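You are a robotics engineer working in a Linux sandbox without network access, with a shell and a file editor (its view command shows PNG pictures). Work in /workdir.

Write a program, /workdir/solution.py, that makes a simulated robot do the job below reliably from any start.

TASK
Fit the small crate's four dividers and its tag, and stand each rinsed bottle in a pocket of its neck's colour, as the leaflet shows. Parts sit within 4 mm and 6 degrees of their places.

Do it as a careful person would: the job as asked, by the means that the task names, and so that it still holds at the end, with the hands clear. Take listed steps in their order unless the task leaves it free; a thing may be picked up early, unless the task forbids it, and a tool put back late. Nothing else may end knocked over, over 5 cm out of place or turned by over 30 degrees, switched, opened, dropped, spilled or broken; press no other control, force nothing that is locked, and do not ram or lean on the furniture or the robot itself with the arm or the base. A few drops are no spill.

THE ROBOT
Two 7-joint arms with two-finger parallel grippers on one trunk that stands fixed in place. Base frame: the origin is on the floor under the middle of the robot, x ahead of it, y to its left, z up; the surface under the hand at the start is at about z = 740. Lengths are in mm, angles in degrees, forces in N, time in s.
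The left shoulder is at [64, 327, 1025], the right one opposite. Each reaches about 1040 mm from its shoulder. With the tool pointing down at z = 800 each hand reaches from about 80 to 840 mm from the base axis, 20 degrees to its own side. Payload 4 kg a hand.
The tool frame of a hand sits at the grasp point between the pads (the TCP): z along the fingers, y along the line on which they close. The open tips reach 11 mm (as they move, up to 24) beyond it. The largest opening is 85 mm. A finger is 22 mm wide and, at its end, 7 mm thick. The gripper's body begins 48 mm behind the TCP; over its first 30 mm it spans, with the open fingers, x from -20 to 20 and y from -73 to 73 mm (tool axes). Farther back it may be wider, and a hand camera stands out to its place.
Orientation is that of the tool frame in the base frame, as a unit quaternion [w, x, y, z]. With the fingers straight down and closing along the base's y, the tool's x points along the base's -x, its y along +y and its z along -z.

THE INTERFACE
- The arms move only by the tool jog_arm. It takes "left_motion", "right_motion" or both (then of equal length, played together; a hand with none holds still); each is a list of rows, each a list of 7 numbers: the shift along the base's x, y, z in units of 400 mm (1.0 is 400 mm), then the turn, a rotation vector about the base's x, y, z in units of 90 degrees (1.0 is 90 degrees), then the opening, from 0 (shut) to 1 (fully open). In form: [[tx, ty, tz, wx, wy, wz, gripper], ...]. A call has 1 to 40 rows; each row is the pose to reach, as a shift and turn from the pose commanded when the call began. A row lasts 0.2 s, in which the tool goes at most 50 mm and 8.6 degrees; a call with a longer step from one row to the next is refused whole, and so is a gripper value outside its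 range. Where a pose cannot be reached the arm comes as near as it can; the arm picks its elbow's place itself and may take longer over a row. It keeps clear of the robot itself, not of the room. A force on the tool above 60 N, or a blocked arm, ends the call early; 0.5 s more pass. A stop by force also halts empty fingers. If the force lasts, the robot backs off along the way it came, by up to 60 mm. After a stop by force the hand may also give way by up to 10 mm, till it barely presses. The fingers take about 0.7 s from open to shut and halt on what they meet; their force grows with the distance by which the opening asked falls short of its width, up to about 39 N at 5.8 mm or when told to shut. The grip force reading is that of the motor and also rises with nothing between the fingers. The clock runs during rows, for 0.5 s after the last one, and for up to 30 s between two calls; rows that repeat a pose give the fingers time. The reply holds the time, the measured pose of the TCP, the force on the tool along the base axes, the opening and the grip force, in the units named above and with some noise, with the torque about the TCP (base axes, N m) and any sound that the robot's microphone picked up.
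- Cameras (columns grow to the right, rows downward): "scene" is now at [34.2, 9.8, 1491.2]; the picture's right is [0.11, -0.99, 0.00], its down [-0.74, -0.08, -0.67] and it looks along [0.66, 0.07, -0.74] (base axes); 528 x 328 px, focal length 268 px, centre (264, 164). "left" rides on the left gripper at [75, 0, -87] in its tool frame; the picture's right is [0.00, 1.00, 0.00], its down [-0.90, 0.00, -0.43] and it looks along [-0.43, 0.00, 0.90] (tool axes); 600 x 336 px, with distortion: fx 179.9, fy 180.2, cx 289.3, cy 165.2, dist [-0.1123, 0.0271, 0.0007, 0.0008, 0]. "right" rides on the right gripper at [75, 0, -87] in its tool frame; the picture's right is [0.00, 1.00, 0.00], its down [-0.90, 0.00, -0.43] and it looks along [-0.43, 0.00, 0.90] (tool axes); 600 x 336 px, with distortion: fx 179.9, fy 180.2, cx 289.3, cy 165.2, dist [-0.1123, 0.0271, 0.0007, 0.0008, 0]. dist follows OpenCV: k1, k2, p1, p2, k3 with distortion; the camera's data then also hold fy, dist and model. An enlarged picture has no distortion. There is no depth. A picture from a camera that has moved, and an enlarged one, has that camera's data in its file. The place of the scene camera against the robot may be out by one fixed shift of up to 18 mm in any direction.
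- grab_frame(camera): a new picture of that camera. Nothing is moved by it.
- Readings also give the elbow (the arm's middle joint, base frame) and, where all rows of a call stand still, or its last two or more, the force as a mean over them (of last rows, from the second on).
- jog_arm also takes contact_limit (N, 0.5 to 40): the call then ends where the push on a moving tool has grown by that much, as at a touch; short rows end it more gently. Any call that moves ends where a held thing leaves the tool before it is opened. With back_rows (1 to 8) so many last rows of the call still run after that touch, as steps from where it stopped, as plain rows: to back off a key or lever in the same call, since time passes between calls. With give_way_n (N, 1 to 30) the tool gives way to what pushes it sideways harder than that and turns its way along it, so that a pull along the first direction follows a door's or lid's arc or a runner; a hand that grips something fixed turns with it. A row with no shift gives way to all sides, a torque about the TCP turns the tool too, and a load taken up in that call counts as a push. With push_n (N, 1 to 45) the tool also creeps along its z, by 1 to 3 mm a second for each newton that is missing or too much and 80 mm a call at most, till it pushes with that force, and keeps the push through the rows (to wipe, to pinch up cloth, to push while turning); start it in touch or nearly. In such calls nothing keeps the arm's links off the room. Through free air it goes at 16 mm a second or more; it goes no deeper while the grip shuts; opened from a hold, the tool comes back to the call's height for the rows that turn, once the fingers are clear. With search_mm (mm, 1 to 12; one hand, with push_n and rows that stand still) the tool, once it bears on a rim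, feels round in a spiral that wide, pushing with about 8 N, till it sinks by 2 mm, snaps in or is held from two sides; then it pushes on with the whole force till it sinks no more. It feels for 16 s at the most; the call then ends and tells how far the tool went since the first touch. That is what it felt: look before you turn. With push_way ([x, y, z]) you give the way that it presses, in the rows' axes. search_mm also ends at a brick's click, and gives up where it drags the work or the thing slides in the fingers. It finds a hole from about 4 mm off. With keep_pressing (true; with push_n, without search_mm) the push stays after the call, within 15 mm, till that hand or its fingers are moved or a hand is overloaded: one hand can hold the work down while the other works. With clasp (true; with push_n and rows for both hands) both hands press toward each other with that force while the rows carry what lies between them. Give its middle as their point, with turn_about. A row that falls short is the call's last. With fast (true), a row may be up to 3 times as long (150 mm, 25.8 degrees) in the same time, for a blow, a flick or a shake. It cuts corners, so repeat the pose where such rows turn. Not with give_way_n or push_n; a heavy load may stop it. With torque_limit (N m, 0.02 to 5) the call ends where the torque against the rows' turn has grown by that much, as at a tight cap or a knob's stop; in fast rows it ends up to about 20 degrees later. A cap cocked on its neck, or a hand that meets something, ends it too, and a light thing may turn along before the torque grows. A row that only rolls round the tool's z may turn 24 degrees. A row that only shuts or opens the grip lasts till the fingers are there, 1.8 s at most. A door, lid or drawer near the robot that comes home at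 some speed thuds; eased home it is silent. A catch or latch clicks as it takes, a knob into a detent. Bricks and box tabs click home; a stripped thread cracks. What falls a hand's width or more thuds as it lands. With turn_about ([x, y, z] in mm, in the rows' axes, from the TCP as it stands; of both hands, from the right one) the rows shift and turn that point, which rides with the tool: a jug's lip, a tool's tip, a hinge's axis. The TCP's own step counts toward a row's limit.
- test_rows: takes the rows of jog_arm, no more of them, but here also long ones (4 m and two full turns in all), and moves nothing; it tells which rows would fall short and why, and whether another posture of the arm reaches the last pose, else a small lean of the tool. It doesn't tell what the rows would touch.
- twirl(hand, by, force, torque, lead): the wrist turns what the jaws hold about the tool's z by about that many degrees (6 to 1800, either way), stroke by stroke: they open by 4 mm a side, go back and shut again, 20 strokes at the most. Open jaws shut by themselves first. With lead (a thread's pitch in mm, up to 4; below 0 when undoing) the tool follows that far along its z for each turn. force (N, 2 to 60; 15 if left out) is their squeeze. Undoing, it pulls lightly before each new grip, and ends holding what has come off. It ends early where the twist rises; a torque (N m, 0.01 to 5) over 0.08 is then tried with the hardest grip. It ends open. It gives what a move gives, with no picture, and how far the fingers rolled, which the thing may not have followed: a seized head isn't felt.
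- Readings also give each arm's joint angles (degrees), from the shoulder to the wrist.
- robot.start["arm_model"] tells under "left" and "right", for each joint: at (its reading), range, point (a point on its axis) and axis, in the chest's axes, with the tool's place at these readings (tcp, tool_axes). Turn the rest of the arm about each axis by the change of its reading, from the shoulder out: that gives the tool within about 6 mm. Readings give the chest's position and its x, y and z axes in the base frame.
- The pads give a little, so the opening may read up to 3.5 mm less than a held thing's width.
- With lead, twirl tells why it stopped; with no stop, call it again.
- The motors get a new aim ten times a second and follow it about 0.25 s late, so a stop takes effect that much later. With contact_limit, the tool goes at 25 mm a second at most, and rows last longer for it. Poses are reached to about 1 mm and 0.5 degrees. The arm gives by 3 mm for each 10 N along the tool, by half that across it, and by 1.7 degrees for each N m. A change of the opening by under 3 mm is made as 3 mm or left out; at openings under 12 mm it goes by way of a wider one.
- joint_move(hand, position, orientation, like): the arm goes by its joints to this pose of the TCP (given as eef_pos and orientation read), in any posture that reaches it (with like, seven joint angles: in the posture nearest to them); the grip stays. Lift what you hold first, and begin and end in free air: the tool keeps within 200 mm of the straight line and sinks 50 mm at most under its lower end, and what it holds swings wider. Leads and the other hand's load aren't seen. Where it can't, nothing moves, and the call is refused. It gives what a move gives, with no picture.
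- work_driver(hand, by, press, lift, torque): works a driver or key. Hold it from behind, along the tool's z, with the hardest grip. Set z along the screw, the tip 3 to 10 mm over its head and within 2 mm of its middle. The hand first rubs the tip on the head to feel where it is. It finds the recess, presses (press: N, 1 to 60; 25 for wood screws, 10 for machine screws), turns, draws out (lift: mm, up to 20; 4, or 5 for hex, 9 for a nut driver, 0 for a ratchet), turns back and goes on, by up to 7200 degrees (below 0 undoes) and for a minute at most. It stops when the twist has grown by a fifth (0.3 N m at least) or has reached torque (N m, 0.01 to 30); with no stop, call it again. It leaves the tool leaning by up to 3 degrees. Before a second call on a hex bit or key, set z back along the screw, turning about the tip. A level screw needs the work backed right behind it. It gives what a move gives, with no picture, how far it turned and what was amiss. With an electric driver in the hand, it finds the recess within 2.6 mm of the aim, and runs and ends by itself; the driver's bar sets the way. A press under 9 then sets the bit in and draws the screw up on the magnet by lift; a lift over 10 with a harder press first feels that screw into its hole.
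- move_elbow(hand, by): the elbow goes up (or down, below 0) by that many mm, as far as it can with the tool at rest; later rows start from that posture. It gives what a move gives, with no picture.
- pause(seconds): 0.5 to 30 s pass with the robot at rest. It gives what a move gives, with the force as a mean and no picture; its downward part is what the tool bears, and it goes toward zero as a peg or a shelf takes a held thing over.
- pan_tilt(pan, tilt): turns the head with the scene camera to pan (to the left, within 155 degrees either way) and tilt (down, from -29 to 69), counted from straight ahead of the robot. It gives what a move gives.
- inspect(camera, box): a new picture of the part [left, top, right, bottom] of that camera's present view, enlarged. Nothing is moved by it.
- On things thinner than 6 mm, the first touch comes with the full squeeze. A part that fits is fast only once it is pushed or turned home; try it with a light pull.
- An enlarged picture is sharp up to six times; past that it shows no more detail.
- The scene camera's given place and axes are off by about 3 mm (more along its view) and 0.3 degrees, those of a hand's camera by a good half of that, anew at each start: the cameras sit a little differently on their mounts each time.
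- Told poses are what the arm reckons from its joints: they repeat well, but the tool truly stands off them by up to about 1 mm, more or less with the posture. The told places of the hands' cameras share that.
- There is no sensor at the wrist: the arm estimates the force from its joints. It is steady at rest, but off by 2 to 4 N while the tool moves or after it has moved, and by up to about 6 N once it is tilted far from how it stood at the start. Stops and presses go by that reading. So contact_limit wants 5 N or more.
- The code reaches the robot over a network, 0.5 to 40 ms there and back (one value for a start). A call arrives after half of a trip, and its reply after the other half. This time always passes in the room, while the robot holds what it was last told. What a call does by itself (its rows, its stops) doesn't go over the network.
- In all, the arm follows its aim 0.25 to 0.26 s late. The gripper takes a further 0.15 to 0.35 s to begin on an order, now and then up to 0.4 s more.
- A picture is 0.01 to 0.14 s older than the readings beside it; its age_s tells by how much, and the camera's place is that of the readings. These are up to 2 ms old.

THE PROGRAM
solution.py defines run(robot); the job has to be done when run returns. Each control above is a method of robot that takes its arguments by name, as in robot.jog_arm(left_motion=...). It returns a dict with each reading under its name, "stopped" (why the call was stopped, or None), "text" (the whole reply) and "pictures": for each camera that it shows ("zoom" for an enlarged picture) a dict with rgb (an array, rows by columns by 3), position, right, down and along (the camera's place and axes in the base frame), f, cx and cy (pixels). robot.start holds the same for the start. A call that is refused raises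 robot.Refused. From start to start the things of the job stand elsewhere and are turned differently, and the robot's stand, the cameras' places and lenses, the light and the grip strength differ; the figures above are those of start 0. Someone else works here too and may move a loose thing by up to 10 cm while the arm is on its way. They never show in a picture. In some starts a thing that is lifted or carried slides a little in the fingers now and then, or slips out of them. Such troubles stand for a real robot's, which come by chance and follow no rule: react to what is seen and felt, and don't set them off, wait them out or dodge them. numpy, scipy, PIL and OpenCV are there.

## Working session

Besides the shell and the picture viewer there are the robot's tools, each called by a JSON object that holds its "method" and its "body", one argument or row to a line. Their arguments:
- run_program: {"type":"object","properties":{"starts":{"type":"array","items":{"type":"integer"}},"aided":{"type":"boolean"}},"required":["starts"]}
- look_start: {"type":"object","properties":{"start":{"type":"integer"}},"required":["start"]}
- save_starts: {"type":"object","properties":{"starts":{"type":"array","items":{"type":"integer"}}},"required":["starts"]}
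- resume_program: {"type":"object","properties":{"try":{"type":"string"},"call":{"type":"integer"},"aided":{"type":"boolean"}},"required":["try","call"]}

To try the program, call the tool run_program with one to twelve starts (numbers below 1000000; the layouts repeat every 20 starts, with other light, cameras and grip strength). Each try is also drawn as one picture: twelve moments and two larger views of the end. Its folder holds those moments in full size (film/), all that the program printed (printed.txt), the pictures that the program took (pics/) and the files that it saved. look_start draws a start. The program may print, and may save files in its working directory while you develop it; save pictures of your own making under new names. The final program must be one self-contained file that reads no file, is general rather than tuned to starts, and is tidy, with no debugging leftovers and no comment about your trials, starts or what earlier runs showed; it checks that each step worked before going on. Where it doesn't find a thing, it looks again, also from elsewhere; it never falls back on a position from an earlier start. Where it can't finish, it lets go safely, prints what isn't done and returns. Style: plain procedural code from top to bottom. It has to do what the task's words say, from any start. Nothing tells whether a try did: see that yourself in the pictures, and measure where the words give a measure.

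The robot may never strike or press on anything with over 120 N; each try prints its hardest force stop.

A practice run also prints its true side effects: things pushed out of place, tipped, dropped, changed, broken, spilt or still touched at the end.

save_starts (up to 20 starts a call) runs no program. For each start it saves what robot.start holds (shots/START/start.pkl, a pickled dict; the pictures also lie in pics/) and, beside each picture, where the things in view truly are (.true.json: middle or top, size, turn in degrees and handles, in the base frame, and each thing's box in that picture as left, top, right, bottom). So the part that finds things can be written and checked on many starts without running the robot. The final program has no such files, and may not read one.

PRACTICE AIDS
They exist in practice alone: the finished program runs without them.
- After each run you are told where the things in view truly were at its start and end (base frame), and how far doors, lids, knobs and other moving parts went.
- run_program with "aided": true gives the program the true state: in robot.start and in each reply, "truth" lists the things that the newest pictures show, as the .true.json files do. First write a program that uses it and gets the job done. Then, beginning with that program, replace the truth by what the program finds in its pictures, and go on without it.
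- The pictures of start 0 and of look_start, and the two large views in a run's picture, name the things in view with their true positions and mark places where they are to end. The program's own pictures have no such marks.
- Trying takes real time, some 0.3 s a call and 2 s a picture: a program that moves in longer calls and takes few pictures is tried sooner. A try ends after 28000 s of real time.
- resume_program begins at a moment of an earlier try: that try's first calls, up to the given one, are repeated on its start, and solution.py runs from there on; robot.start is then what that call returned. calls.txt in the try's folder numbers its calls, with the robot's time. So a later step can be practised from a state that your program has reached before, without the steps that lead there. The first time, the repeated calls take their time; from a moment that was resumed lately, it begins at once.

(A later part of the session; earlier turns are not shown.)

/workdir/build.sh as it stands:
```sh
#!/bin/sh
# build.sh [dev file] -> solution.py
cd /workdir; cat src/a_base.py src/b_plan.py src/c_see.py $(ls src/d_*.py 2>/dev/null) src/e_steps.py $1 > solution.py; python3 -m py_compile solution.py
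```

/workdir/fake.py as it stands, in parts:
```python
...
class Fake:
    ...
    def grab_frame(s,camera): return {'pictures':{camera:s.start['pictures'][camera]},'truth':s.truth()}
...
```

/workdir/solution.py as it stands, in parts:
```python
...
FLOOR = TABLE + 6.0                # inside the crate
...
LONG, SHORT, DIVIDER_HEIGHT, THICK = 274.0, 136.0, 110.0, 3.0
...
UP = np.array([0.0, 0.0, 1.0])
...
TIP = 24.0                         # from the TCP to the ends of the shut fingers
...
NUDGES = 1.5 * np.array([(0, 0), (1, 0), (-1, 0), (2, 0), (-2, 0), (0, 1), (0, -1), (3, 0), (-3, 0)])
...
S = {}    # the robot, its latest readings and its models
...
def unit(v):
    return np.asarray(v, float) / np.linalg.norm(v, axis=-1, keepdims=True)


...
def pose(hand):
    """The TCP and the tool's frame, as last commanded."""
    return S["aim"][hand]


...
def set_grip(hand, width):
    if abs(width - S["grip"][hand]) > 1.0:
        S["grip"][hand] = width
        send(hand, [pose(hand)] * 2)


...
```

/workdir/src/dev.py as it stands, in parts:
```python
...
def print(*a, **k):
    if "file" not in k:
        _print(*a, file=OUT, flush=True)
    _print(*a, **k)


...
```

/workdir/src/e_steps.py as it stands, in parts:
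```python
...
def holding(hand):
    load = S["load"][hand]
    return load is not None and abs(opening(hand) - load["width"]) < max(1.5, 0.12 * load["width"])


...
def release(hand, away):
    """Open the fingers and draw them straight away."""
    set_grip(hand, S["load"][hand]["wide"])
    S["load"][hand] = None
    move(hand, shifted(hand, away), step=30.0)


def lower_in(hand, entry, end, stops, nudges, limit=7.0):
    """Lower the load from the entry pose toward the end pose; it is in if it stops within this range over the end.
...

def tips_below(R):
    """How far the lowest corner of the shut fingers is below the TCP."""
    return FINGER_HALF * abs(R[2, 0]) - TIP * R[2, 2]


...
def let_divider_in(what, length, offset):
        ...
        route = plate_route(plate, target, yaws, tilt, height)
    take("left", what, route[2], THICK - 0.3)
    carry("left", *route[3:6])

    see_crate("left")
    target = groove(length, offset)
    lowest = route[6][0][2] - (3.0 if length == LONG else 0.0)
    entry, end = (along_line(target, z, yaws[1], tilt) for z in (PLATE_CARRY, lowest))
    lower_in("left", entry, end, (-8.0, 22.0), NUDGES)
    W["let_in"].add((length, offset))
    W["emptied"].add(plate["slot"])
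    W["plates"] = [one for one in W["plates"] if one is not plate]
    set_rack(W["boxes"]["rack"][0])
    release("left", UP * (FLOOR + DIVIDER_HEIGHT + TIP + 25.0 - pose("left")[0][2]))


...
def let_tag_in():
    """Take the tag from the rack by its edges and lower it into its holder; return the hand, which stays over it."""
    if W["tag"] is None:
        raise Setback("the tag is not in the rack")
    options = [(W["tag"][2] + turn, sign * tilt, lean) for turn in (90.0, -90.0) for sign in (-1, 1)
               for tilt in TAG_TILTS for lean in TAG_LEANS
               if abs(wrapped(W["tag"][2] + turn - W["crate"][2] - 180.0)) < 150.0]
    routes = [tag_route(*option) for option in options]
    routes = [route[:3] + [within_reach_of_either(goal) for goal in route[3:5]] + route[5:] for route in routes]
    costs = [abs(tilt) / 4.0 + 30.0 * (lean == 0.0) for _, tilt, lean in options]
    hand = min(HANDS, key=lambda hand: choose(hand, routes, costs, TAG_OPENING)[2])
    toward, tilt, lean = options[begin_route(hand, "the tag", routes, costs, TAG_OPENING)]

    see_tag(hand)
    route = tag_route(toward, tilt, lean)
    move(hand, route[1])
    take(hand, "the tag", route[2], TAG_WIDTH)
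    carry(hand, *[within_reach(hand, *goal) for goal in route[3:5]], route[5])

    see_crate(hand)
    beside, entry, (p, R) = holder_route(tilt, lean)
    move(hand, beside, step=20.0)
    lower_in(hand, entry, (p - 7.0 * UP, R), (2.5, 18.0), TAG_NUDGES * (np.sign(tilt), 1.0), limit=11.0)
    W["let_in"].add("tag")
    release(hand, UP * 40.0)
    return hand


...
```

```bash
cd /workdir && python3 - <<'E'
s=open('src/e_steps.py').read()
def sub(a,b):
    global s
    assert s.count(a)==1,(a,s.count(a)); s=s.replace(a,b)
sub('''def tips_below(R):''','''def slot_in(hand, entry, end, stops, nudges, limit=7.0):
    """Lower a divider or the tag in. If it slips out on the way it may have dropped home: the next checks tell."""
    try:
        lower_in(hand, entry, end, stops, nudges, limit)
    except Setback as trouble:
        if holding(hand):
            raise
        print(f"While lowering {S['load'][hand]['what']}: {trouble}")


def tips_below(R):''')
sub('''    lower_in("left", entry, end, (-8.0, 22.0), NUDGES)''','''    slot_in("left", entry, end, (-8.0, 22.0), NUDGES)''')
sub('''release("left", UP * (FLOOR + DIVIDER_HEIGHT + TIP + 25.0 - pose("left")[0][2]))''','''release("left", UP * max(0.0, FLOOR + DIVIDER_HEIGHT + TIP + 25.0 - pose("left")[0][2]))''')
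sub('''    lower_in(hand, entry, (p - 7.0 * UP, R), (2.5, 18.0)''','''    slot_in(hand, entry, (p - 7.0 * UP, R), (2.5, 18.0)''')
open('src/e_steps.py','w').write(s)
E
./build.sh && diff sol_037.py solution.py; awk 'length>120' solution.py | wc -l; cp solution.py sol_038.py
cat > src/dropin.py <<'E'


# ======== development: let go partway into the grooves and the holder ========
_feel = feel
DEPTH = {"the long divider": [45.0], "a short divider": [24.0, 60.0, 35.0], "the tag": [22.0]}


def feel(hand, goal, limit=7.0, first=0.0, last=0.0):
    load = S["load"][hand]
    if first == 26.0 and load and DEPTH.get(load["what"]):
        p = pose(hand)[0]
        depth = DEPTH[load["what"]].pop(0)
        if _feel(hand, (p + unit(goal[0] - p) * depth, goal[1]), limit, first, 0.0):
            DEPTH[load["what"]].insert(0, depth)
            return True
        set_grip(hand, load["wide"])
        print("TEST: let go of", load["what"], "at", round(pose(hand)[0][2]))
        return True
    return _feel(hand, goal, limit, first, last)
E
```

```text
1219a1220,1229
> def slot_in(hand, entry, end, stops, nudges, limit=7.0):
>     """Lower a divider or the tag in. If it slips out on the way it may have dropped home: the next checks tell."""
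>     try:
>         lower_in(hand, entry, end, stops, nudges, limit)
>     except Setback as trouble:
>         if holding(hand):
>             raise
>         print(f"While lowering {S['load'][hand]['what']}: {trouble}")
> 
> 
1459c1469
<     lower_in("left", entry, end, (-8.0, 22.0), NUDGES)
---
>     slot_in("left", entry, end, (-8.0, 22.0), NUDGES)
1464c1474
<     release("left", UP * (FLOOR + DIVIDER_HEIGHT + TIP + 25.0 - pose("left")[0][2]))
---
>     release("left", UP * max(0.0, FLOOR + DIVIDER_HEIGHT + TIP + 25.0 - pose("left")[0][2]))
1750c1760
<     lower_in(hand, entry, (p - 7.0 * UP, R), (2.5, 18.0), TAG_NUDGES * (np.sign(tilt), 1.0), limit=11.0)
---
>     slot_in(hand, entry, (p - 7.0 * UP, R), (2.5, 18.0), TAG_NUDGES * (np.sign(tilt), 1.0), limit=11.0)
0
```

{"method": "run_program", "body": {
  "starts": [285]
}}

```text
start 285: the program ran to its end; ended at 727 s after 493 calls; force stops 0; side effects: none; picture: runs/038_start285/film.png
truly, at the start (base frame, mm): small crate middle [520.0, 120.0, 800.0], turned -100.0 degrees; long divider middle [378.0, 125.0, 803.0], turned -90.0 degrees; short divider middle [344.0, 205.0, 803.0], turned -90.0 degrees; short divider middle [344.0, 45.0, 803.0], turned -90.0 degrees; short divider middle [310.0, 205.0, 803.0], turned -90.0 degrees; crate tag middle [310.0, 45.0, 785.0], turned -90.0 degrees; green-necked bottle middle [454.0, -220.0, 772.0], turned 94.0 degrees; green-necked bottle middle [678.0, 265.0, 854.0], turned -84.0 degrees; orange-necked bottle middle [466.0, -371.0, 772.0], turned -86.0 degrees; orange-necked bottle middle [352.0, 365.0, 854.0], turned -14.0 degrees; pink-necked bottle middle [456.0, -143.0, 772.0], turned 94.0 degrees; pink-necked bottle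 middle [450.0, 383.0, 854.0], turned 6.0 degrees; purple-necked bottle middle [468.0, -295.0, 772.0], turned 94.0 degrees; purple-necked bottle middle [556.0, 507.0, 854.0], turned 142.0 degrees; divider rack middle [344.0, 125.0, 753.0], turned -90.0 degrees; small tub middle [461.0, -257.0, 775.0], turned -86.0 degrees
truly, at the end (base frame, mm): small crate middle [520.0, 120.0, 800.0], turned -100.0 degrees; long divider middle [521.0, 124.0, 801.0], turned -100.0 degrees; short divider middle [521.0, 124.0, 801.0], turned -10.0 degrees; short divider middle [533.0, 192.0, 801.0], turned 170.0 degrees; short divider middle [509.0, 56.0, 801.0], turned -10.0 degrees; crate tag middle [494.0, -20.0, 853.0], turned -10.0 degrees; green-necked bottle middle [505.0, 232.0, 860.0], turned -12.0 degrees; green-necked bottle middle [574.0, 220.0, 860.0], turned -90.0 degrees; orange-necked bottle middle [494.0, 165.0, 860.0], turned 164.0 degrees; orange-necked bottle middle [561.0, 152.0, 860.0], turned -91.0 degrees; pink-necked bottle middle [482.0, 97.0, 860.0], turned 162.0 degrees; pink-necked bottle middle [550.0, 84.0, 860.0], turned -82.0 degrees; purple-necked bottle middle [469.0, 29.0, 860.0], turned 118.0 degrees; purple-necked bottle middle [538.0, 16.0, 860.0], turned -12.0 degrees
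truly, parts that move: marble slides from 0 (shut) to 53 (open) mm: -0 at the start, -0 to -0 on the way, -0 at the end
The dividers, the bottles and the tag are in the crate.
```

```bash
cd /workdir && cmp solution.py sol_038.py && echo "solution.py = sol_038.py"; ls runs | tail -3; cat src/dropin.py; ./build.sh src/dropin.py && tail -3 solution.py
```

```text
solution.py = sol_038.py
037_start288
037_start289
038_start285


# ======== development: let go partway into the grooves and the holder ========
_feel = feel
DEPTH = {"the long divider": [45.0], "a short divider": [24.0, 60.0, 35.0], "the tag": [22.0]}


def feel(hand, goal, limit=7.0, first=0.0, last=0.0):
    load = S["load"][hand]
    if first == 26.0 and load and DEPTH.get(load["what"]):
        p = pose(hand)[0]
        depth = DEPTH[load["what"]].pop(0)
        if _feel(hand, (p + unit(goal[0] - p) * depth, goal[1]), limit, first, 0.0):
            DEPTH[load["what"]].insert(0, depth)
            return True
        set_grip(hand, load["wide"])
        print("TEST: let go of", load["what"], "at", round(pose(hand)[0][2]))
        return True
    return _feel(hand, goal, limit, first, last)
        print("TEST: let go of", load["what"], "at", round(pose(hand)[0][2]))
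        return True
    return _feel(hand, goal, limit, first, last)
```

{"method": "run_program", "body": {
  "starts": [284,286],
  "aided": true
}}

```text
start 284: the program ran to its end; ended at 744 s after 530 calls; force stops 0; side effects: none; picture: runs/039_start284/film.png
truly, at the start (base frame, mm): small crate middle [528.0, 128.0, 800.0], turned -90.0 degrees; long divider middle [411.0, 159.0, 803.0], turned -88.0 degrees; short divider middle [373.0, 237.0, 803.0], turned -88.0 degrees; short divider middle [380.0, 77.0, 803.0], turned -88.0 degrees; short divider middle [339.0, 236.0, 803.0], turned -88.0 degrees; crate tag middle [346.0, 76.0, 785.0], turned -88.0 degrees; green-necked bottle middle [458.0, -219.0, 772.0], turned 91.0 degrees; green-necked bottle middle [465.0, 379.0, 854.0], turned -164.0 degrees; orange-necked bottle middle [461.0, -371.0, 772.0], turned -89.0 degrees; orange-necked bottle middle [648.0, 339.0, 854.0], turned -2.0 degrees; pink-necked bottle middle [465.0, -143.0, 772.0], turned 91.0 degrees; pink-necked bottle middle [598.0, 467.0, 854.0], turned 132.0 degrees; purple-necked bottle middle [468.0, -295.0, 772.0], turned 91.0 degrees; purple-necked bottle middle [307.0, 382.0, 854.0], turned -97.0 degrees; small tub middle [463.0, -257.0, 775.0], turned -89.0 degrees; divider rack middle [377.0, 157.0, 753.0], turned -88.0 degrees
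truly, at the end (base frame, mm): small crate middle [528.0, 128.0, 800.0], turned -90.0 degrees; long divider middle [529.0, 132.0, 801.0], turned -90.0 degrees; short divider middle [529.0, 133.0, 801.0], turned -180.0 degrees; short divider middle [528.0, 202.0, 801.0], turned 0.0 degrees; short divider middle [528.0, 64.0, 801.0], turned 0.0 degrees; crate tag middle [529.0, -13.0, 853.0], turned 0.0 degrees; green-necked bottle middle [495.0, 236.0, 860.0], turned -12.0 degrees; green-necked bottle middle [564.0, 236.0, 860.0], turned 178.0 degrees; orange-necked bottle middle [493.0, 167.0, 860.0], turned 99.0 degrees; orange-necked bottle middle [565.0, 168.0, 860.0], turned -44.0 degrees; pink-necked bottle middle [494.0, 98.0, 860.0], turned 162.0 degrees; pink-necked bottle middle [564.0, 98.0, 860.0], turned 68.0 degrees; purple-necked bottle middle [493.0, 29.0, 860.0], turned 145.0 degrees; purple-necked bottle middle [564.0, 29.0, 860.0], turned -164.0 degrees
truly, parts that move: marble slides from 0 (shut) to 53 (open) mm: -0 at the start, -0 to -0 on the way, -0 at the end
While lowering the long divider: the long divider left the fingers
TEST: let go of a short divider at 956
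While lowering a short divider: a short divider left the fingers
TEST: let go of a short divider at 920
While lowering a short divider: a short divider left the fingers
TEST: let go of a short divider at 945
While lowering a short divider: a short divider left the fingers
TEST: let go of the tag at 902
While lowering the tag: the tag left the fingers
The dividers, the bottles and the tag are in the crate.

start 286: the program ran to its end; ended at 756 s after 531 calls; force stops 0; side effects: none; picture: runs/039_start286/film.png
truly, at the start (base frame, mm): small crate middle [547.0, 58.0, 800.0], turned -87.0 degrees; long divider middle [420.0, 77.0, 803.0], turned -92.0 degrees; short divider middle [389.0, 158.0, 803.0], turned -92.0 degrees; short divider middle [384.0, -2.0, 803.0], turned -92.0 degrees; short divider middle [355.0, 159.0, 803.0], turned -92.0 degrees; crate tag middle [350.0, -1.0, 785.0], turned -92.0 degrees; green-necked bottle middle [500.0, -277.0, 772.0], turned 87.0 degrees; green-necked bottle middle [780.0, 279.0, 854.0], turned -21.0 degrees; orange-necked bottle middle [492.0, -429.0, 772.0], turned -93.0 degrees; orange-necked bottle middle [463.0, 424.0, 854.0], turned 42.0 degrees; pink-necked bottle middle [512.0, -201.0, 772.0], turned 87.0 degrees; pink-necked bottle middle [463.0, 316.0, 854.0], turned -39.0 degrees; purple-necked bottle middle [504.0, -353.0, 772.0], turned 87.0 degrees; purple-necked bottle middle [593.0, 297.0, 854.0], turned -77.0 degrees; divider rack middle [386.0, 78.0, 753.0], turned -92.0 degrees; small tub middle [502.0, -315.0, 775.0], turned -93.0 degrees
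truly, at the end (base frame, mm): small crate middle [547.0, 58.0, 800.0], turned -87.0 degrees; long divider middle [547.0, 62.0, 801.0], turned -87.0 degrees; short divider middle [547.0, 62.0, 801.0], turned -177.0 degrees; short divider middle [543.0, 131.0, 801.0], turned 3.0 degrees; short divider middle [551.0, -6.0, 801.0], turned -177.0 degrees; crate tag middle [555.0, -84.0, 853.0], turned -177.0 degrees; green-necked bottle middle [506.0, 164.0, 860.0], turned -21.0 degrees; green-necked bottle middle [576.0, 167.0, 860.0], turned -35.0 degrees; orange-necked bottle middle [509.0, 94.0, 860.0], turned 85.0 degrees; orange-necked bottle middle [580.0, 99.0, 860.0], turned 30.0 degrees; pink-necked bottle middle [515.0, 26.0, 860.0], turned 176.0 degrees; pink-necked bottle middle [584.0, 31.0, 860.0], turned -91.0 degrees; purple-necked bottle middle [518.0, -45.0, 860.0], turned -139.0 degrees; purple-necked bottle middle [587.0, -40.0, 860.0], turned -133.0 degrees
truly, parts that move: marble slides from 0 (shut) to 53 (open) mm: -0 at the start, -0 to -0 on the way, -0 at the end
TEST: let go of the long divider at 935
While lowering the long divider: the long divider left the fingers
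TEST: let go of a short divider at 956
While lowering a short divider: a short divider left the fingers
TEST: let go of a short divider at 920
While lowering a short divider: a short divider left the fingers
TEST: let go of a short divider at 945
While lowering a short divider: a short divider left the fingers
TEST: let go of the tag at 902
While lowering the tag: the tag left the fingers
The dividers, the bottles and the tag are in the crate.
```

```bash
cd /workdir; sed -n 50,75p runs/039_start284/calls.txt | tr '\n' ';'; cat > solution.py <<'E'
def run(robot):
    s = robot.start
    print({k: s[k] for k in s if k.startswith("left_") and "joint" not in k}, s.get("stopped"))
    print(s.get("text", "")[:300])
    T = robot.grab_frame(camera="scene")["truth"] + robot.grab_frame(camera="left")["truth"]
    print([t for t in T if t["name"] == "long divider"][:1])
E
```

```text
50 56.5 s jog_arm;51 57.5 s pause;52 57.5 s grab_frame;53 57.6 s inspect;54 60.5 s jog_arm;55 61.5 s pause;56 61.5 s grab_frame;57 61.5 s inspect;58 66.4 s joint_move;59 67.4 s pause;60 67.4 s grab_frame;61 67.4 s inspect;62 70.0 s jog_arm;63 73.4 s joint_move;64 74.5 s jog_arm;65 75.5 s pause;66 75.5 s grab_frame;67 75.6 s inspect;68 75.6 s inspect;69 77.2 s jog_arm;70 78.3 s jog_arm;71 80.2 s jog_arm;72 81.8 s jog_arm;73 83.5 s jog_arm;74 85.2 s jog_arm;75 86.2 s pause;
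```

{"method": "resume_program", "body": {
  "try": "037_start285",
  "call": 67,
  "aided": true
}}

```text
start 285: the program ran to its end; ended at 89 s after 2 calls; force stops 0; side effects: none; picture: runs/040_start285/film.png
truly, at the start (base frame, mm): small crate middle [520.0, 120.0, 800.0], turned -100.0 degrees; long divider middle [378.0, 125.0, 803.0], turned -90.0 degrees; short divider middle [344.0, 205.0, 803.0], turned -90.0 degrees; short divider middle [344.0, 45.0, 803.0], turned -90.0 degrees; short divider middle [310.0, 205.0, 803.0], turned -90.0 degrees; crate tag middle [310.0, 45.0, 785.0], turned -90.0 degrees; green-necked bottle middle [454.0, -220.0, 772.0], turned 94.0 degrees; green-necked bottle middle [678.0, 265.0, 854.0], turned -84.0 degrees; orange-necked bottle middle [466.0, -371.0, 772.0], turned -86.0 degrees; orange-necked bottle middle [352.0, 365.0, 854.0], turned -14.0 degrees; pink-necked bottle middle [456.0, -143.0, 772.0], turned 94.0 degrees; pink-necked bottle middle [450.0, 383.0, 854.0], turned 6.0 degrees; purple-necked bottle middle [468.0, -295.0, 772.0], turned 94.0 degrees; purple-necked bottle middle [556.0, 507.0, 854.0], turned 142.0 degrees; divider rack middle [344.0, 125.0, 753.0], turned -90.0 degrees; small tub middle [461.0, -257.0, 775.0], turned -86.0 degrees
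truly, at the end (base frame, mm): small crate middle [520.0, 120.0, 800.0], turned -100.0 degrees; long divider middle [521.0, 124.0, 801.0], turned -100.0 degrees; short divider middle [344.0, 205.0, 803.0], turned -90.0 degrees; short divider middle [344.0, 45.0, 803.0], turned -90.0 degrees; short divider middle [310.0, 205.0, 803.0], turned -90.0 degrees; crate tag middle [310.0, 45.0, 785.0], turned -90.0 degrees; green-necked bottle middle [454.0, -220.0, 772.0], turned 94.0 degrees; green-necked bottle middle [678.0, 265.0, 854.0], turned -84.0 degrees; orange-necked bottle middle [466.0, -371.0, 772.0], turned -86.0 degrees; orange-necked bottle middle [352.0, 365.0, 854.0], turned -14.0 degrees; pink-necked bottle middle [456.0, -143.0, 772.0], turned 94.0 degrees; pink-necked bottle middle [450.0, 383.0, 854.0], turned 6.0 degrees; purple-necked bottle middle [468.0, -295.0, 772.0], turned 94.0 degrees; purple-necked bottle middle [556.0, 507.0, 854.0], turned 142.0 degrees; divider rack middle [344.0, 125.0, 753.0], turned -90.0 degrees; small tub middle [461.0, -257.0, 775.0], turned -86.0 degrees
{'left_eef_pos': [520.9, 123.8, 898.2], 'left_orientation': [0.001, -0.643, 0.766, 0.001], 'left_contact_force': [0.4, -1.3, 0.3], 'left_moment': [0.21, 0.03, 0.13], 'left_opening': 0.0, 'left_grasp_force': 31.6, 'left_elbow': [317.0, 309.9, 1358.1]} stopped in row 14 (left hand): the held thing left the tool; the commanded pose is now the measured one
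time: 88.7
left_eef_pos: [520.9, 123.8, 898.2]
left_orientation: [0.001, -0.643, 0.766, 0.001]
left_contact_force: [0.4, -1.3, 0.3]
left_moment: [0.21, 0.03, 0.13]
left_opening: 0.0
left_grasp_force: 31.6
left_joint angles: [5.9, 38.1, -30.4, 86.5, 21.0, 61.1, 58.8]
left_elbow: [317.0, 309.9, 1358.1
[{'name': 'long divider', 'centre': [521.0, 124.0, 801.0], 'size': [274.0, 3.0, 110.0], 'yaw': -100.0, 'tilt': 0, 'foot_top_z': [746.0, 856.0]}]
```

```bash
cd /workdir && ./build.sh && cmp solution.py sol_038.py && echo "clean = sol_038.py" && grep -c "TEST\|truth\|pickle\|open(" solution.py
```

```text
clean = sol_038.py
0
```

{"method": "run_program", "body": {
  "starts": [290,291,292,293,294,295,296,297,298,299]
}}

```text
start 290: the program ran to its end; ended at 782 s after 552 calls; force stops 0; side effects: none; picture: runs/041_start290/film.png
truly, at the start (base frame, mm): small crate middle [658.0, 140.0, 800.0], turned -174.0 degrees; long divider middle [459.0, 105.0, 803.0], turned -90.0 degrees; short divider middle [425.0, 186.0, 803.0], turned -90.0 degrees; short divider middle [425.0, 26.0, 803.0], turned -90.0 degrees; short divider middle [391.0, 186.0, 803.0], turned -90.0 degrees; crate tag middle [391.0, 26.0, 785.0], turned -90.0 degrees; green-necked bottle middle [587.0, -249.0, 772.0], turned 92.0 degrees; green-necked bottle middle [519.0, 360.0, 854.0], turned 98.0 degrees; orange-necked bottle middle [592.0, -401.0, 772.0], turned -88.0 degrees; orange-necked bottle middle [401.0, 313.0, 854.0], turned -170.0 degrees; pink-necked bottle middle [593.0, -172.0, 772.0], turned 92.0 degrees; pink-necked bottle middle [755.0, 361.0, 854.0], turned -55.0 degrees; purple-necked bottle middle [598.0, -324.0, 772.0], turned 92.0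 degrees; purple-necked bottle middle [620.0, 375.0, 854.0], turned -97.0 degrees; small tub middle [593.0, -287.0, 775.0], turned -88.0 degrees; divider rack middle [425.0, 106.0, 753.0], turned -90.0 degrees
truly, at the end (base frame, mm): small crate middle [659.0, 140.0, 800.0], turned -174.0 degrees; long divider middle [663.0, 140.0, 801.0], turned -174.0 degrees; short divider middle [663.0, 141.0, 801.0], turned -84.0 degrees; short divider middle [732.0, 148.0, 801.0], turned -84.0 degrees; short divider middle [594.0, 132.0, 801.0], turned -84.0 degrees; crate tag middle [518.0, 123.0, 853.0], turned -84.0 degrees; green-necked bottle middle [763.0, 187.0, 860.0], turned -11.0 degrees; green-necked bottle middle [771.0, 117.0, 860.0], turned 80.0 degrees; orange-necked bottle middle [692.0, 178.0, 860.0], turned 100.0 degrees; orange-necked bottle middle [703.0, 111.0, 860.0], turned 124.0 degrees; pink-necked bottle middle [625.0, 171.0, 860.0], turned 169.0 degrees; pink-necked bottle middle [635.0, 102.0, 860.0], turned -81.0 degrees; purple-necked bottle middle [556.0, 161.0, 860.0], turned 137.0 degrees; purple-necked bottle middle [565.0, 94.0, 860.0], turned -128.0 degrees
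truly, parts that move: marble slides from 0 (shut) to 53 (open) mm: -0 at the start, -0 to -0 on the way, -0 at the end
The dividers, the bottles and the tag are in the crate.

start 291: the program ran to its end; ended at 793 s after 562 calls; force stops 0; side effects: none; picture: runs/041_start291/film.png
truly, at the start (base frame, mm): small crate middle [694.0, 102.0, 800.0], turned -84.0 degrees; long divider middle [553.0, 107.0, 803.0], turned -95.0 degrees; short divider middle [527.0, 190.0, 803.0], turned -95.0 degrees; short divider middle [511.0, 31.0, 803.0], turned -95.0 degrees; short divider middle [493.0, 193.0, 803.0], turned -95.0 degrees; crate tag middle [478.0, 34.0, 785.0], turned -95.0 degrees; green-necked bottle middle [633.0, -284.0, 772.0], turned 88.0 degrees; green-necked bottle middle [563.0, 355.0, 854.0], turned -8.0 degrees; orange-necked bottle middle [627.0, -435.0, 772.0], turned -92.0 degrees; orange-necked bottle middle [472.0, 362.0, 854.0], turned 109.0 degrees; pink-necked bottle middle [644.0, -208.0, 772.0], turned 88.0 degrees; pink-necked bottle middle [711.0, 321.0, 854.0], turned -30.0 degrees; purple-necked bottle middle [638.0, -360.0, 772.0], turned 88.0 degrees; purple-necked bottle middle [788.0, 434.0, 854.0], turned -25.0 degrees; divider rack middle [519.0, 110.0, 753.0], turned -95.0 degrees; small tub middle [636.0, -322.0, 775.0], turned -92.0 degrees
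truly, at the end (base frame, mm): small crate middle [695.0, 102.0, 800.0], turned -84.0 degrees; long divider middle [695.0, 106.0, 801.0], turned -84.0 degrees; short divider middle [695.0, 106.0, 801.0], turned -174.0 degrees; short divider middle [687.0, 174.0, 801.0], turned 6.0 degrees; short divider middle [703.0, 37.0, 801.0], turned -174.0 degrees; crate tag middle [710.0, -39.0, 853.0], turned 6.0 degrees; green-necked bottle middle [648.0, 206.0, 860.0], turned -11.0 degrees; green-necked bottle middle [718.0, 213.0, 860.0], turned -18.0 degrees; orange-necked bottle middle [656.0, 137.0, 860.0], turned 89.0 degrees; orange-necked bottle middle [725.0, 145.0, 860.0], turned 38.0 degrees; pink-necked bottle middle [666.0, 69.0, 860.0], turned 165.0 degrees; pink-necked bottle middle [734.0, 76.0, 860.0], turned -76.0 degrees; purple-necked bottle middle [671.0, 1.0, 860.0], turned 152.0 degrees; purple-necked bottle middle [741.0, 8.0, 860.0], turned -114.0 degrees
truly, parts that move: marble slides from 0 (shut) to 53 (open) mm: -0 at the start, -0 to -0 on the way, -0 at the end
Setback with purple bottle 1: stopped in row 5 (left hand): the held thing left the tool; the commanded pose is now the measured one
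The dividers, the bottles and the tag are in the crate.

start 292: the program ran to its end; ended at 812 s after 560 calls; force stops 0; side effects: none; picture: runs/041_start292/film.png
truly, at the start (base frame, mm): small crate middle [702.0, 43.0, 800.0], turned -88.0 degrees; long divider middle [535.0, 70.0, 803.0], turned -96.0 degrees; short divider middle [509.0, 153.0, 803.0], turned -96.0 degrees; short divider middle [493.0, -7.0, 803.0], turned -96.0 degrees; short divider middle [475.0, 156.0, 803.0], turned -96.0 degrees; crate tag middle [459.0, -3.0, 785.0], turned -96.0 degrees; green-necked bottle middle [635.0, -290.0, 772.0], turned 91.0 degrees; green-necked bottle middle [612.0, 324.0, 854.0], turned -148.0 degrees; orange-necked bottle middle [639.0, -442.0, 772.0], turned -89.0 degrees; orange-necked bottle middle [491.0, 290.0, 854.0], turned -24.0 degrees; pink-necked bottle middle [641.0, -214.0, 772.0], turned 91.0 degrees; pink-necked bottle middle [777.0, 250.0, 854.0], turned 119.0 degrees; purple-necked bottle middle [645.0, -366.0, 772.0], turned 91.0 degrees; purple-necked bottle middle [505.0, 381.0, 854.0], turned 156.0 degrees; small tub middle [640.0, -328.0, 775.0], turned -89.0 degrees; divider rack middle [501.0, 73.0, 753.0], turned -96.0 degrees
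truly, at the end (base frame, mm): small crate middle [704.0, 43.0, 800.0], turned -87.0 degrees; long divider middle [703.0, 47.0, 801.0], turned -87.0 degrees; short divider middle [704.0, 47.0, 801.0], turned -177.0 degrees; short divider middle [700.0, 115.0, 801.0], turned 3.0 degrees; short divider middle [707.0, -22.0, 801.0], turned -178.0 degrees; crate tag middle [710.0, -99.0, 853.0], turned 3.0 degrees; green-necked bottle middle [664.0, 149.0, 860.0], turned -17.0 degrees; green-necked bottle middle [734.0, 152.0, 860.0], turned -162.0 degrees; orange-necked bottle middle [669.0, 80.0, 860.0], turned 91.0 degrees; orange-necked bottle middle [738.0, 82.0, 860.0], turned -65.0 degrees; pink-necked bottle middle [671.0, 11.0, 860.0], turned -178.0 degrees; pink-necked bottle middle [741.0, 14.0, 860.0], turned 76.0 degrees; purple-necked bottle middle [675.0, -58.0, 860.0], turned 111.0 degrees; purple-necked bottle middle [743.0, -56.0, 860.0], turned 45.0 degrees
truly, parts that move: marble slides from 0 (shut) to 53 (open) mm: -0 at the start, -0 to -0 on the way, -0 at the end
The dividers, the bottles and the tag are in the crate.

start 293: the program ran to its end; ended at 845 s after 599 calls; force stops 0; side effects: none; picture: runs/041_start293/film.png
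truly, at the start (base frame, mm): small crate middle [669.0, 218.0, 800.0], turned 3.0 degrees; long divider middle [466.0, 208.0, 803.0], turned -91.0 degrees; short divider middle [434.0, 289.0, 803.0], turned -91.0 degrees; short divider middle [430.0, 129.0, 803.0], turned -91.0 degrees; short divider middle [400.0, 290.0, 803.0], turned -91.0 degrees; crate tag middle [396.0, 130.0, 785.0], turned -91.0 degrees; green-necked bottle middle [585.0, -169.0, 772.0], turned 83.0 degrees; green-necked bottle middle [543.0, 394.0, 854.0], turned -116.0 degrees; orange-necked bottle middle [565.0, -320.0, 772.0], turned -97.0 degrees; orange-necked bottle middle [431.0, 416.0, 854.0], turned 96.0 degrees; pink-necked bottle middle [602.0, -95.0, 772.0], turned 83.0 degrees; pink-necked bottle middle [762.0, 445.0, 854.0], turned 26.0 degrees; purple-necked bottle middle [583.0, -246.0, 772.0], turned 83.0 degrees; purple-necked bottle middle [467.0, 497.0, 854.0], turned -81.0 degrees; small tub middle [584.0, -207.0, 775.0], turned -97.0 degrees; divider rack middle [432.0, 209.0, 753.0], turned -91.0 degrees
truly, at the end (base frame, mm): small crate middle [666.0, 223.0, 800.0], turned 78.0 degrees; long divider middle [666.0, 219.0, 801.0], turned -102.0 degrees; short divider middle [666.0, 218.0, 801.0], turned -12.0 degrees; short divider middle [651.0, 151.0, 801.0], turned 168.0 degrees; short divider middle [680.0, 286.0, 801.0], turned -12.0 degrees; crate tag middle [696.0, 362.0, 853.0], turned 168.0 degrees; green-necked bottle middle [611.0, 125.0, 860.0], turned -20.0 degrees; green-necked bottle middle [678.0, 109.0, 860.0], turned -143.0 degrees; orange-necked bottle middle [624.0, 193.0, 860.0], turned 173.0 degrees; orange-necked bottle middle [693.0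, 178.0, 860.0], turned 44.0 degrees; pink-necked bottle middle [640.0, 259.0, 860.0], turned 152.0 degrees; pink-necked bottle middle [706.0, 246.0, 860.0], turned 58.0 degrees; purple-necked bottle middle [654.0, 328.0, 860.0], turned 130.0 degrees; purple-necked bottle middle [722.0, 314.0, 860.0], turned -56.0 degrees
truly, parts that move: marble slides from 0 (shut) to 53 (open) mm: -0 at the start, -0 to -0 on the way, -0 at the end
The dividers, the bottles and the tag are in the crate.

start 294: the program ran to its end; ended at 802 s after 556 calls; force stops 0; side effects: none; picture: runs/041_start294/film.png
truly, at the start (base frame, mm): small crate middle [671.0, 57.0, 800.0], turned -88.0 degrees; long divider middle [460.0, 69.0, 803.0], turned -89.0 degrees; short divider middle [424.0, 148.0, 803.0], turned -89.0 degrees; short divider middle [428.0, -12.0, 803.0], turned -89.0 degrees; short divider middle [390.0, 147.0, 803.0], turned -89.0 degrees; crate tag middle [394.0, -13.0, 785.0], turned -89.0 degrees; green-necked bottle middle [603.0, -284.0, 772.0], turned 88.0 degrees; green-necked bottle middle [532.0, 378.0, 854.0], turned -11.0 degrees; orange-necked bottle middle [598.0, -436.0, 772.0], turned -92.0 degrees; orange-necked bottle middle [435.0, 367.0, 854.0], turned 74.0 degrees; pink-necked bottle middle [613.0, -208.0, 772.0], turned 88.0 degrees; pink-necked bottle middle [658.0, 317.0, 854.0], turned -4.0 degrees; purple-necked bottle middle [608.0, -360.0, 772.0], turned 88.0 degrees; purple-necked bottle middle [559.0, 289.0, 854.0], turned -73.0 degrees; small tub middle [606.0, -322.0, 775.0], turned -92.0 degrees; divider rack middle [426.0, 68.0, 753.0], turned -89.0 degrees
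truly, at the end (base frame, mm): small crate middle [671.0, 57.0, 800.0], turned -88.0 degrees; long divider middle [671.0, 61.0, 801.0], turned -88.0 degrees; short divider middle [674.0, -8.0, 801.0], turned 2.0 degrees; short divider middle [669.0, 130.0, 801.0], turned 2.0 degrees; short divider middle [671.0, 61.0, 801.0], turned -178.0 degrees; crate tag middle [677.0, -85.0, 853.0], turned -178.0 degrees; green-necked bottle middle [633.0, 164.0, 860.0], turned -17.0 degrees; green-necked bottle middle [701.0, 166.0, 860.0], turned -31.0 degrees; orange-necked bottle middle [636.0, 93.0, 860.0], turned 86.0 degrees; orange-necked bottle middle [705.0, 97.0, 860.0], turned -2.0 degrees; pink-necked bottle middle [639.0, 24.0, 860.0], turned 157.0 degrees; pink-necked bottle middle [708.0, 27.0, 860.0], turned -52.0 degrees; purple-necked bottle middle [639.0, -43.0, 860.0], turned 147.0 degrees; purple-necked bottle middle [709.0, -42.0, 860.0], turned -98.0 degrees
truly, parts that move: marble slides from 0 (shut) to 53 (open) mm: -0 at the start, -0 to -0 on the way, -0 at the end
The dividers, the bottles and the tag are in the crate.

start 295: the program ran to its end; ended at 709 s after 492 calls; force stops 0; side effects: none; picture: runs/041_start295/film.png
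truly, at the start (base frame, mm): small crate middle [528.0, 134.0, 800.0], turned -94.0 degrees; long divider middle [393.0, 176.0, 803.0], turned -86.0 degrees; short divider middle [354.0, 254.0, 803.0], turned -86.0 degrees; short divider middle [365.0, 94.0, 803.0], turned -86.0 degrees; short divider middle [320.0, 252.0, 803.0], turned -86.0 degrees; crate tag middle [331.0, 92.0, 785.0], turned -86.0 degrees; green-necked bottle middle [435.0, -183.0, 772.0], turned 90.0 degrees; green-necked bottle middle [392.0, 497.0, 854.0], turned -160.0 degrees; orange-necked bottle middle [436.0, -335.0, 772.0], turned -90.0 degrees; orange-necked bottle middle [359.0, 377.0, 854.0], turned 6.0 degrees; pink-necked bottle middle [443.0, -107.0, 772.0], turned 90.0 degrees; pink-necked bottle middle [602.0, 497.0, 854.0], turned 6.0 degrees; purple-necked bottle middle [444.0, -259.0, 772.0], turned 90.0 degrees; purple-necked bottle middle [514.0, 348.0, 854.0], turned 29.0 degrees; small tub middle [440.0, -221.0, 775.0], turned -90.0 degrees; divider rack middle [359.0, 174.0, 753.0], turned -86.0 degrees
truly, at the end (base frame, mm): small crate middle [529.0, 133.0, 800.0], turned -93.0 degrees; long divider middle [530.0, 138.0, 801.0], turned -93.0 degrees; short divider middle [529.0, 138.0, 801.0], turned -3.0 degrees; short divider middle [534.0, 207.0, 801.0], turned 177.0 degrees; short divider middle [525.0, 68.0, 801.0], turned 177.0 degrees; crate tag middle [522.0, -8.0, 853.0], turned -3.0 degrees; green-necked bottle middle [501.0, 244.0, 860.0], turned -11.0 degrees; green-necked bottle middle [571.0, 240.0, 860.0], turned 165.0 degrees; orange-necked bottle middle [495.0, 174.0, 860.0], turned 94.0 degrees; orange-necked bottle middle [566.0, 170.0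, 860.0], turned -42.0 degrees; pink-necked bottle middle [492.0, 105.0, 860.0], turned 158.0 degrees; pink-necked bottle middle [563.0, 100.0, 860.0], turned -60.0 degrees; purple-necked bottle middle [489.0, 37.0, 860.0], turned 121.0 degrees; purple-necked bottle middle [557.0, 31.0, 860.0], turned -29.0 degrees
truly, parts that move: marble slides from 0 (shut) to 53 (open) mm: -0 at the start, -0 to -0 on the way, -0 at the end
The dividers, the bottles and the tag are in the crate.

start 296: the program ran to its end; ended at 825 s after 585 calls; force stops 0; side effects: none; picture: runs/041_start296/film.png
truly, at the start (base frame, mm): small crate middle [630.0, 214.0, 800.0], turned 79.0 degrees; long divider middle [380.0, 102.0, 803.0], turned -91.0 degrees; short divider middle [347.0, 183.0, 803.0], turned -91.0 degrees; short divider middle [344.0, 23.0, 803.0], turned -91.0 degrees; short divider middle [313.0, 184.0, 803.0], turned -91.0 degrees; crate tag middle [310.0, 24.0, 785.0], turned -91.0 degrees; green-necked bottle middle [478.0, -245.0, 772.0], turned 86.0 degrees; green-necked bottle middle [443.0, 102.0, 854.0], turned 95.0 degrees; orange-necked bottle middle [467.0, -396.0, 772.0], turned -94.0 degrees; orange-necked bottle middle [403.0, 462.0, 854.0], turned -155.0 degrees; pink-necked bottle middle [492.0, -170.0, 772.0], turned 86.0 degrees; pink-necked bottle middle [557.0, 445.0, 854.0], turned 57.0 degrees; purple-necked bottle middle [481.0, -321.0, 772.0], turned 86.0 degrees; purple-necked bottle middle [342.0, 365.0, 854.0], turned 126.0 degrees; small tub middle [479.0, -283.0, 775.0], turned -94.0 degrees; leaflet middle [759.0, -179.0, 873.0], turned -89.0 degrees
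truly, at the end (base frame, mm): small crate middle [630.0, 214.0, 800.0], turned 79.0 degrees; long divider middle [629.0, 209.0, 801.0], turned -101.0 degrees; short divider middle [630.0, 210.0, 801.0], turned -11.0 degrees; short divider middle [615.0, 142.0, 801.0], turned -11.0 degrees; short divider middle [643.0, 278.0, 801.0], turned -11.0 degrees; crate tag middle [658.0, 354.0, 852.0], turned 169.0 degrees; green-necked bottle middle [576.0, 114.0, 860.0], turned -24.0 degrees; green-necked bottle middle [644.0, 101.0, 860.0], turned 104.0 degrees; orange-necked bottle middle [589.0, 182.0, 860.0], turned 169.0 degrees; orange-necked bottle middle [657.0, 170.0, 860.0], turned 115.0 degrees; pink-necked bottle middle [602.0, 250.0, 860.0], turned 151.0 degrees; pink-necked bottle middle [670.0, 237.0, 860.0], turned -15.0 degrees; purple-necked bottle middle [615.0, 319.0, 860.0], turned 128.0 degrees; purple-necked bottle middle [683.0, 303.0, 860.0], turned 119.0 degrees
truly, parts that move: marble slides from 0 (shut) to 53 (open) mm: -0 at the start, -0 to -0 on the way, -0 at the end
Setback with the long divider: the left hand has no clear way to the long divider
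Setback with purple bottle 1: stopped in row 5 (left hand): the held thing left the tool; the commanded pose is now the measured one
The dividers, the bottles and the tag are in the crate.

start 297: the program ran to its end; ended at 792 s after 539 calls; force stops 0; side effects: none; picture: runs/041_start297/film.png
truly, at the start (base frame, mm): small crate middle [559.0, 43.0, 800.0], turned -100.0 degrees; long divider middle [397.0, 69.0, 803.0], turned -89.0 degrees; short divider middle [362.0, 149.0, 803.0], turned -89.0 degrees; short divider middle [364.0, -11.0, 803.0], turned -89.0 degrees; short divider middle [328.0, 148.0, 803.0], turned -89.0 degrees; crate tag middle [330.0, -12.0, 785.0], turned -89.0 degrees; green-necked bottle middle [444.0, -292.0, 772.0], turned 86.0 degrees; green-necked bottle middle [489.0, 282.0, 854.0], turned -117.0 degrees; orange-necked bottle middle [434.0, -443.0, 772.0], turned -94.0 degrees; orange-necked bottle middle [335.0, 304.0, 854.0], turned 41.0 degrees; pink-necked bottle middle [457.0, -216.0, 772.0], turned 86.0 degrees; pink-necked bottle middle [480.0, 434.0, 854.0], turned -2.0 degrees; purple-necked bottle middle [447.0, -368.0, 772.0], turned 86.0 degrees; purple-necked bottle middle [330.0, 397.0, 854.0], turned 96.0 degrees; small tub middle [446.0, -330.0, 775.0], turned -94.0 degrees; divider rack middle [363.0, 69.0, 753.0], turned -89.0 degrees
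truly, at the end (base frame, mm): small crate middle [559.0, 43.0, 800.0], turned -100.0 degrees; long divider middle [560.0, 47.0, 801.0], turned -100.0 degrees; short divider middle [560.0, 48.0, 801.0], turned -10.0 degrees; short divider middle [572.0, 116.0, 801.0], turned 170.0 degrees; short divider middle [548.0, -21.0, 801.0], turned -10.0 degrees; crate tag middle [533.0, -96.0, 853.0], turned 170.0 degrees; green-necked bottle middle [544.0, 155.0, 860.0], turned -20.0 degrees; green-necked bottle middle [613.0, 144.0, 860.0], turned -127.0 degrees; orange-necked bottle middle [532.0, 88.0, 860.0], turned 85.0 degrees; orange-necked bottle middle [601.0, 74.0, 860.0], turned -77.0 degrees; pink-necked bottle middle [519.0, 19.0, 860.0], turned 150.0 degrees; pink-necked bottle middle [589.0, 7.0, 860.0], turned -121.0 degrees; purple-necked bottle middle [508.0, -49.0, 860.0], turned 115.0 degrees; purple-necked bottle middle [575.0, -60.0, 860.0], turned -28.0 degrees
truly, parts that move: marble slides from 0 (shut) to 53 (open) mm: -0 at the start, -0 to -0 on the way, -0 at the end
The dividers, the bottles and the tag are in the crate.

start 298: the program ran to its end; ended at 784 s after 535 calls; force stops 0; side effects: none; picture: runs/041_start298/film.png
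truly, at the start (base frame, mm): small crate middle [706.0, 203.0, 800.0], turned -79.0 degrees; long divider middle [475.0, 136.0, 803.0], turned -91.0 degrees; short divider middle [442.0, 217.0, 803.0], turned -91.0 degrees; short divider middle [440.0, 57.0, 803.0], turned -91.0 degrees; short divider middle [408.0, 217.0, 803.0], turned -91.0 degrees; crate tag middle [406.0, 57.0, 785.0], turned -91.0 degrees; green-necked bottle middle [585.0, -213.0, 772.0], turned 81.0 degrees; green-necked bottle middle [535.0, 478.0, 854.0], turned -52.0 degrees; orange-necked bottle middle [561.0, -363.0, 772.0], turned -99.0 degrees; orange-necked bottle middle [433.0, 346.0, 854.0], turned -72.0 degrees; pink-necked bottle middle [605.0, -139.0, 772.0], turned 81.0 degrees; pink-necked bottle middle [705.0, 459.0, 854.0], turned 23.0 degrees; purple-necked bottle middle [581.0, -289.0, 772.0], turned 81.0 degrees; purple-necked bottle middle [422.0, 437.0, 854.0], turned 100.0 degrees; divider rack middle [441.0, 137.0, 753.0], turned -91.0 degrees; small tub middle [583.0, -251.0, 775.0], turned -99.0 degrees
truly, at the end (base frame, mm): small crate middle [596.0, 284.0, 800.0], turned -80.0 degrees; long divider middle [596.0, 288.0, 801.0], turned -80.0 degrees; short divider middle [595.0, 288.0, 801.0], turned -170.0 degrees; short divider middle [584.0, 355.0, 801.0], turned 10.0 degrees; short divider middle [609.0, 220.0, 801.0], turned 10.0 degrees; crate tag middle [622.0, 144.0, 853.0], turned 10.0 degrees; green-necked bottle middle [542.0, 383.0, 860.0], turned 7.0 degrees; green-necked bottle middle [611.0, 395.0, 860.0], turned 18.0 degrees; orange-necked bottle middle [554.0, 317.0, 860.0], turned 111.0 degrees; orange-necked bottle middle [625.0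, 329.0, 860.0], turned -124.0 degrees; pink-necked bottle middle [568.0, 250.0, 860.0], turned 175.0 degrees; pink-necked bottle middle [636.0, 260.0, 860.0], turned -21.0 degrees; purple-necked bottle middle [580.0, 181.0, 860.0], turned 143.0 degrees; purple-necked bottle middle [649.0, 192.0, 860.0], turned 45.0 degrees
truly, parts that move: marble slides from 0 (shut) to 53 (open) mm: -0 at the start, -0 to -0 on the way, -0 at the end
The dividers, the bottles and the tag are in the crate.

start 299: the program ran to its end; ended at 818 s after 568 calls; force stops 0; side effects: none; picture: runs/041_start299/film.png
truly, at the start (base frame, mm): small crate middle [617.0, 112.0, 800.0], turned -90.0 degrees; long divider middle [481.0, 109.0, 803.0], turned -97.0 degrees; short divider middle [457.0, 192.0, 803.0], turned -97.0 degrees; short divider middle [438.0, 33.0, 803.0], turned -97.0 degrees; short divider middle [423.0, 196.0, 803.0], turned -97.0 degrees; crate tag middle [404.0, 37.0, 785.0], turned -97.0 degrees; green-necked bottle middle [608.0, -249.0, 772.0], turned 90.0 degrees; green-necked bottle middle [660.0, 328.0, 854.0], turned 139.0 degrees; orange-necked bottle middle [608.0, -401.0, 772.0], turned -90.0 degrees; orange-necked bottle middle [484.0, 361.0, 854.0], turned 1.0 degrees; pink-necked bottle middle [616.0, -173.0, 772.0], turned 90.0 degrees; pink-necked bottle middle [648.0, 518.0, 854.0], turned -166.0 degrees; purple-necked bottle middle [616.0, -325.0, 772.0], turned 90.0 degrees; purple-necked bottle middle [495.0, 477.0, 854.0], turned 163.0 degrees; divider rack middle [447.0, 113.0, 753.0], turned -97.0 degrees; small tub middle [612.0, -287.0, 775.0], turned -90.0 degrees
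truly, at the end (base frame, mm): small crate middle [617.0, 112.0, 800.0], turned -90.0 degrees; long divider middle [617.0, 117.0, 801.0], turned -91.0 degrees; short divider middle [616.0, 47.0, 801.0], turned 0.0 degrees; short divider middle [618.0, 186.0, 801.0], turned 180.0 degrees; short divider middle [618.0, 117.0, 801.0], turned 180.0 degrees; crate tag middle [616.0, -29.0, 853.0], turned 180.0 degrees; green-necked bottle middle [584.0, 220.0, 860.0], turned -12.0 degrees; green-necked bottle middle [652.0, 219.0, 860.0], turned 130.0 degrees; orange-necked bottle middle [584.0, 152.0, 860.0], turned 99.0 degrees; orange-necked bottle middle [653.0, 151.0, 860.0], turned -43.0 degrees; pink-necked bottle middle [583.0, 82.0, 860.0], turned 159.0 degrees; pink-necked bottle middle [653.0, 82.0, 860.0], turned 27.0 degrees; purple-necked bottle middle [580.0, 14.0, 860.0], turned 124.0 degrees; purple-necked bottle middle [652.0, 12.0, 860.0], turned 91.0 degrees
truly, parts that move: marble slides from 0 (shut) to 53 (open) mm: -0 at the start, -0 to -0 on the way, -0 at the end
The dividers, the bottles and the tag are in the crate.
```

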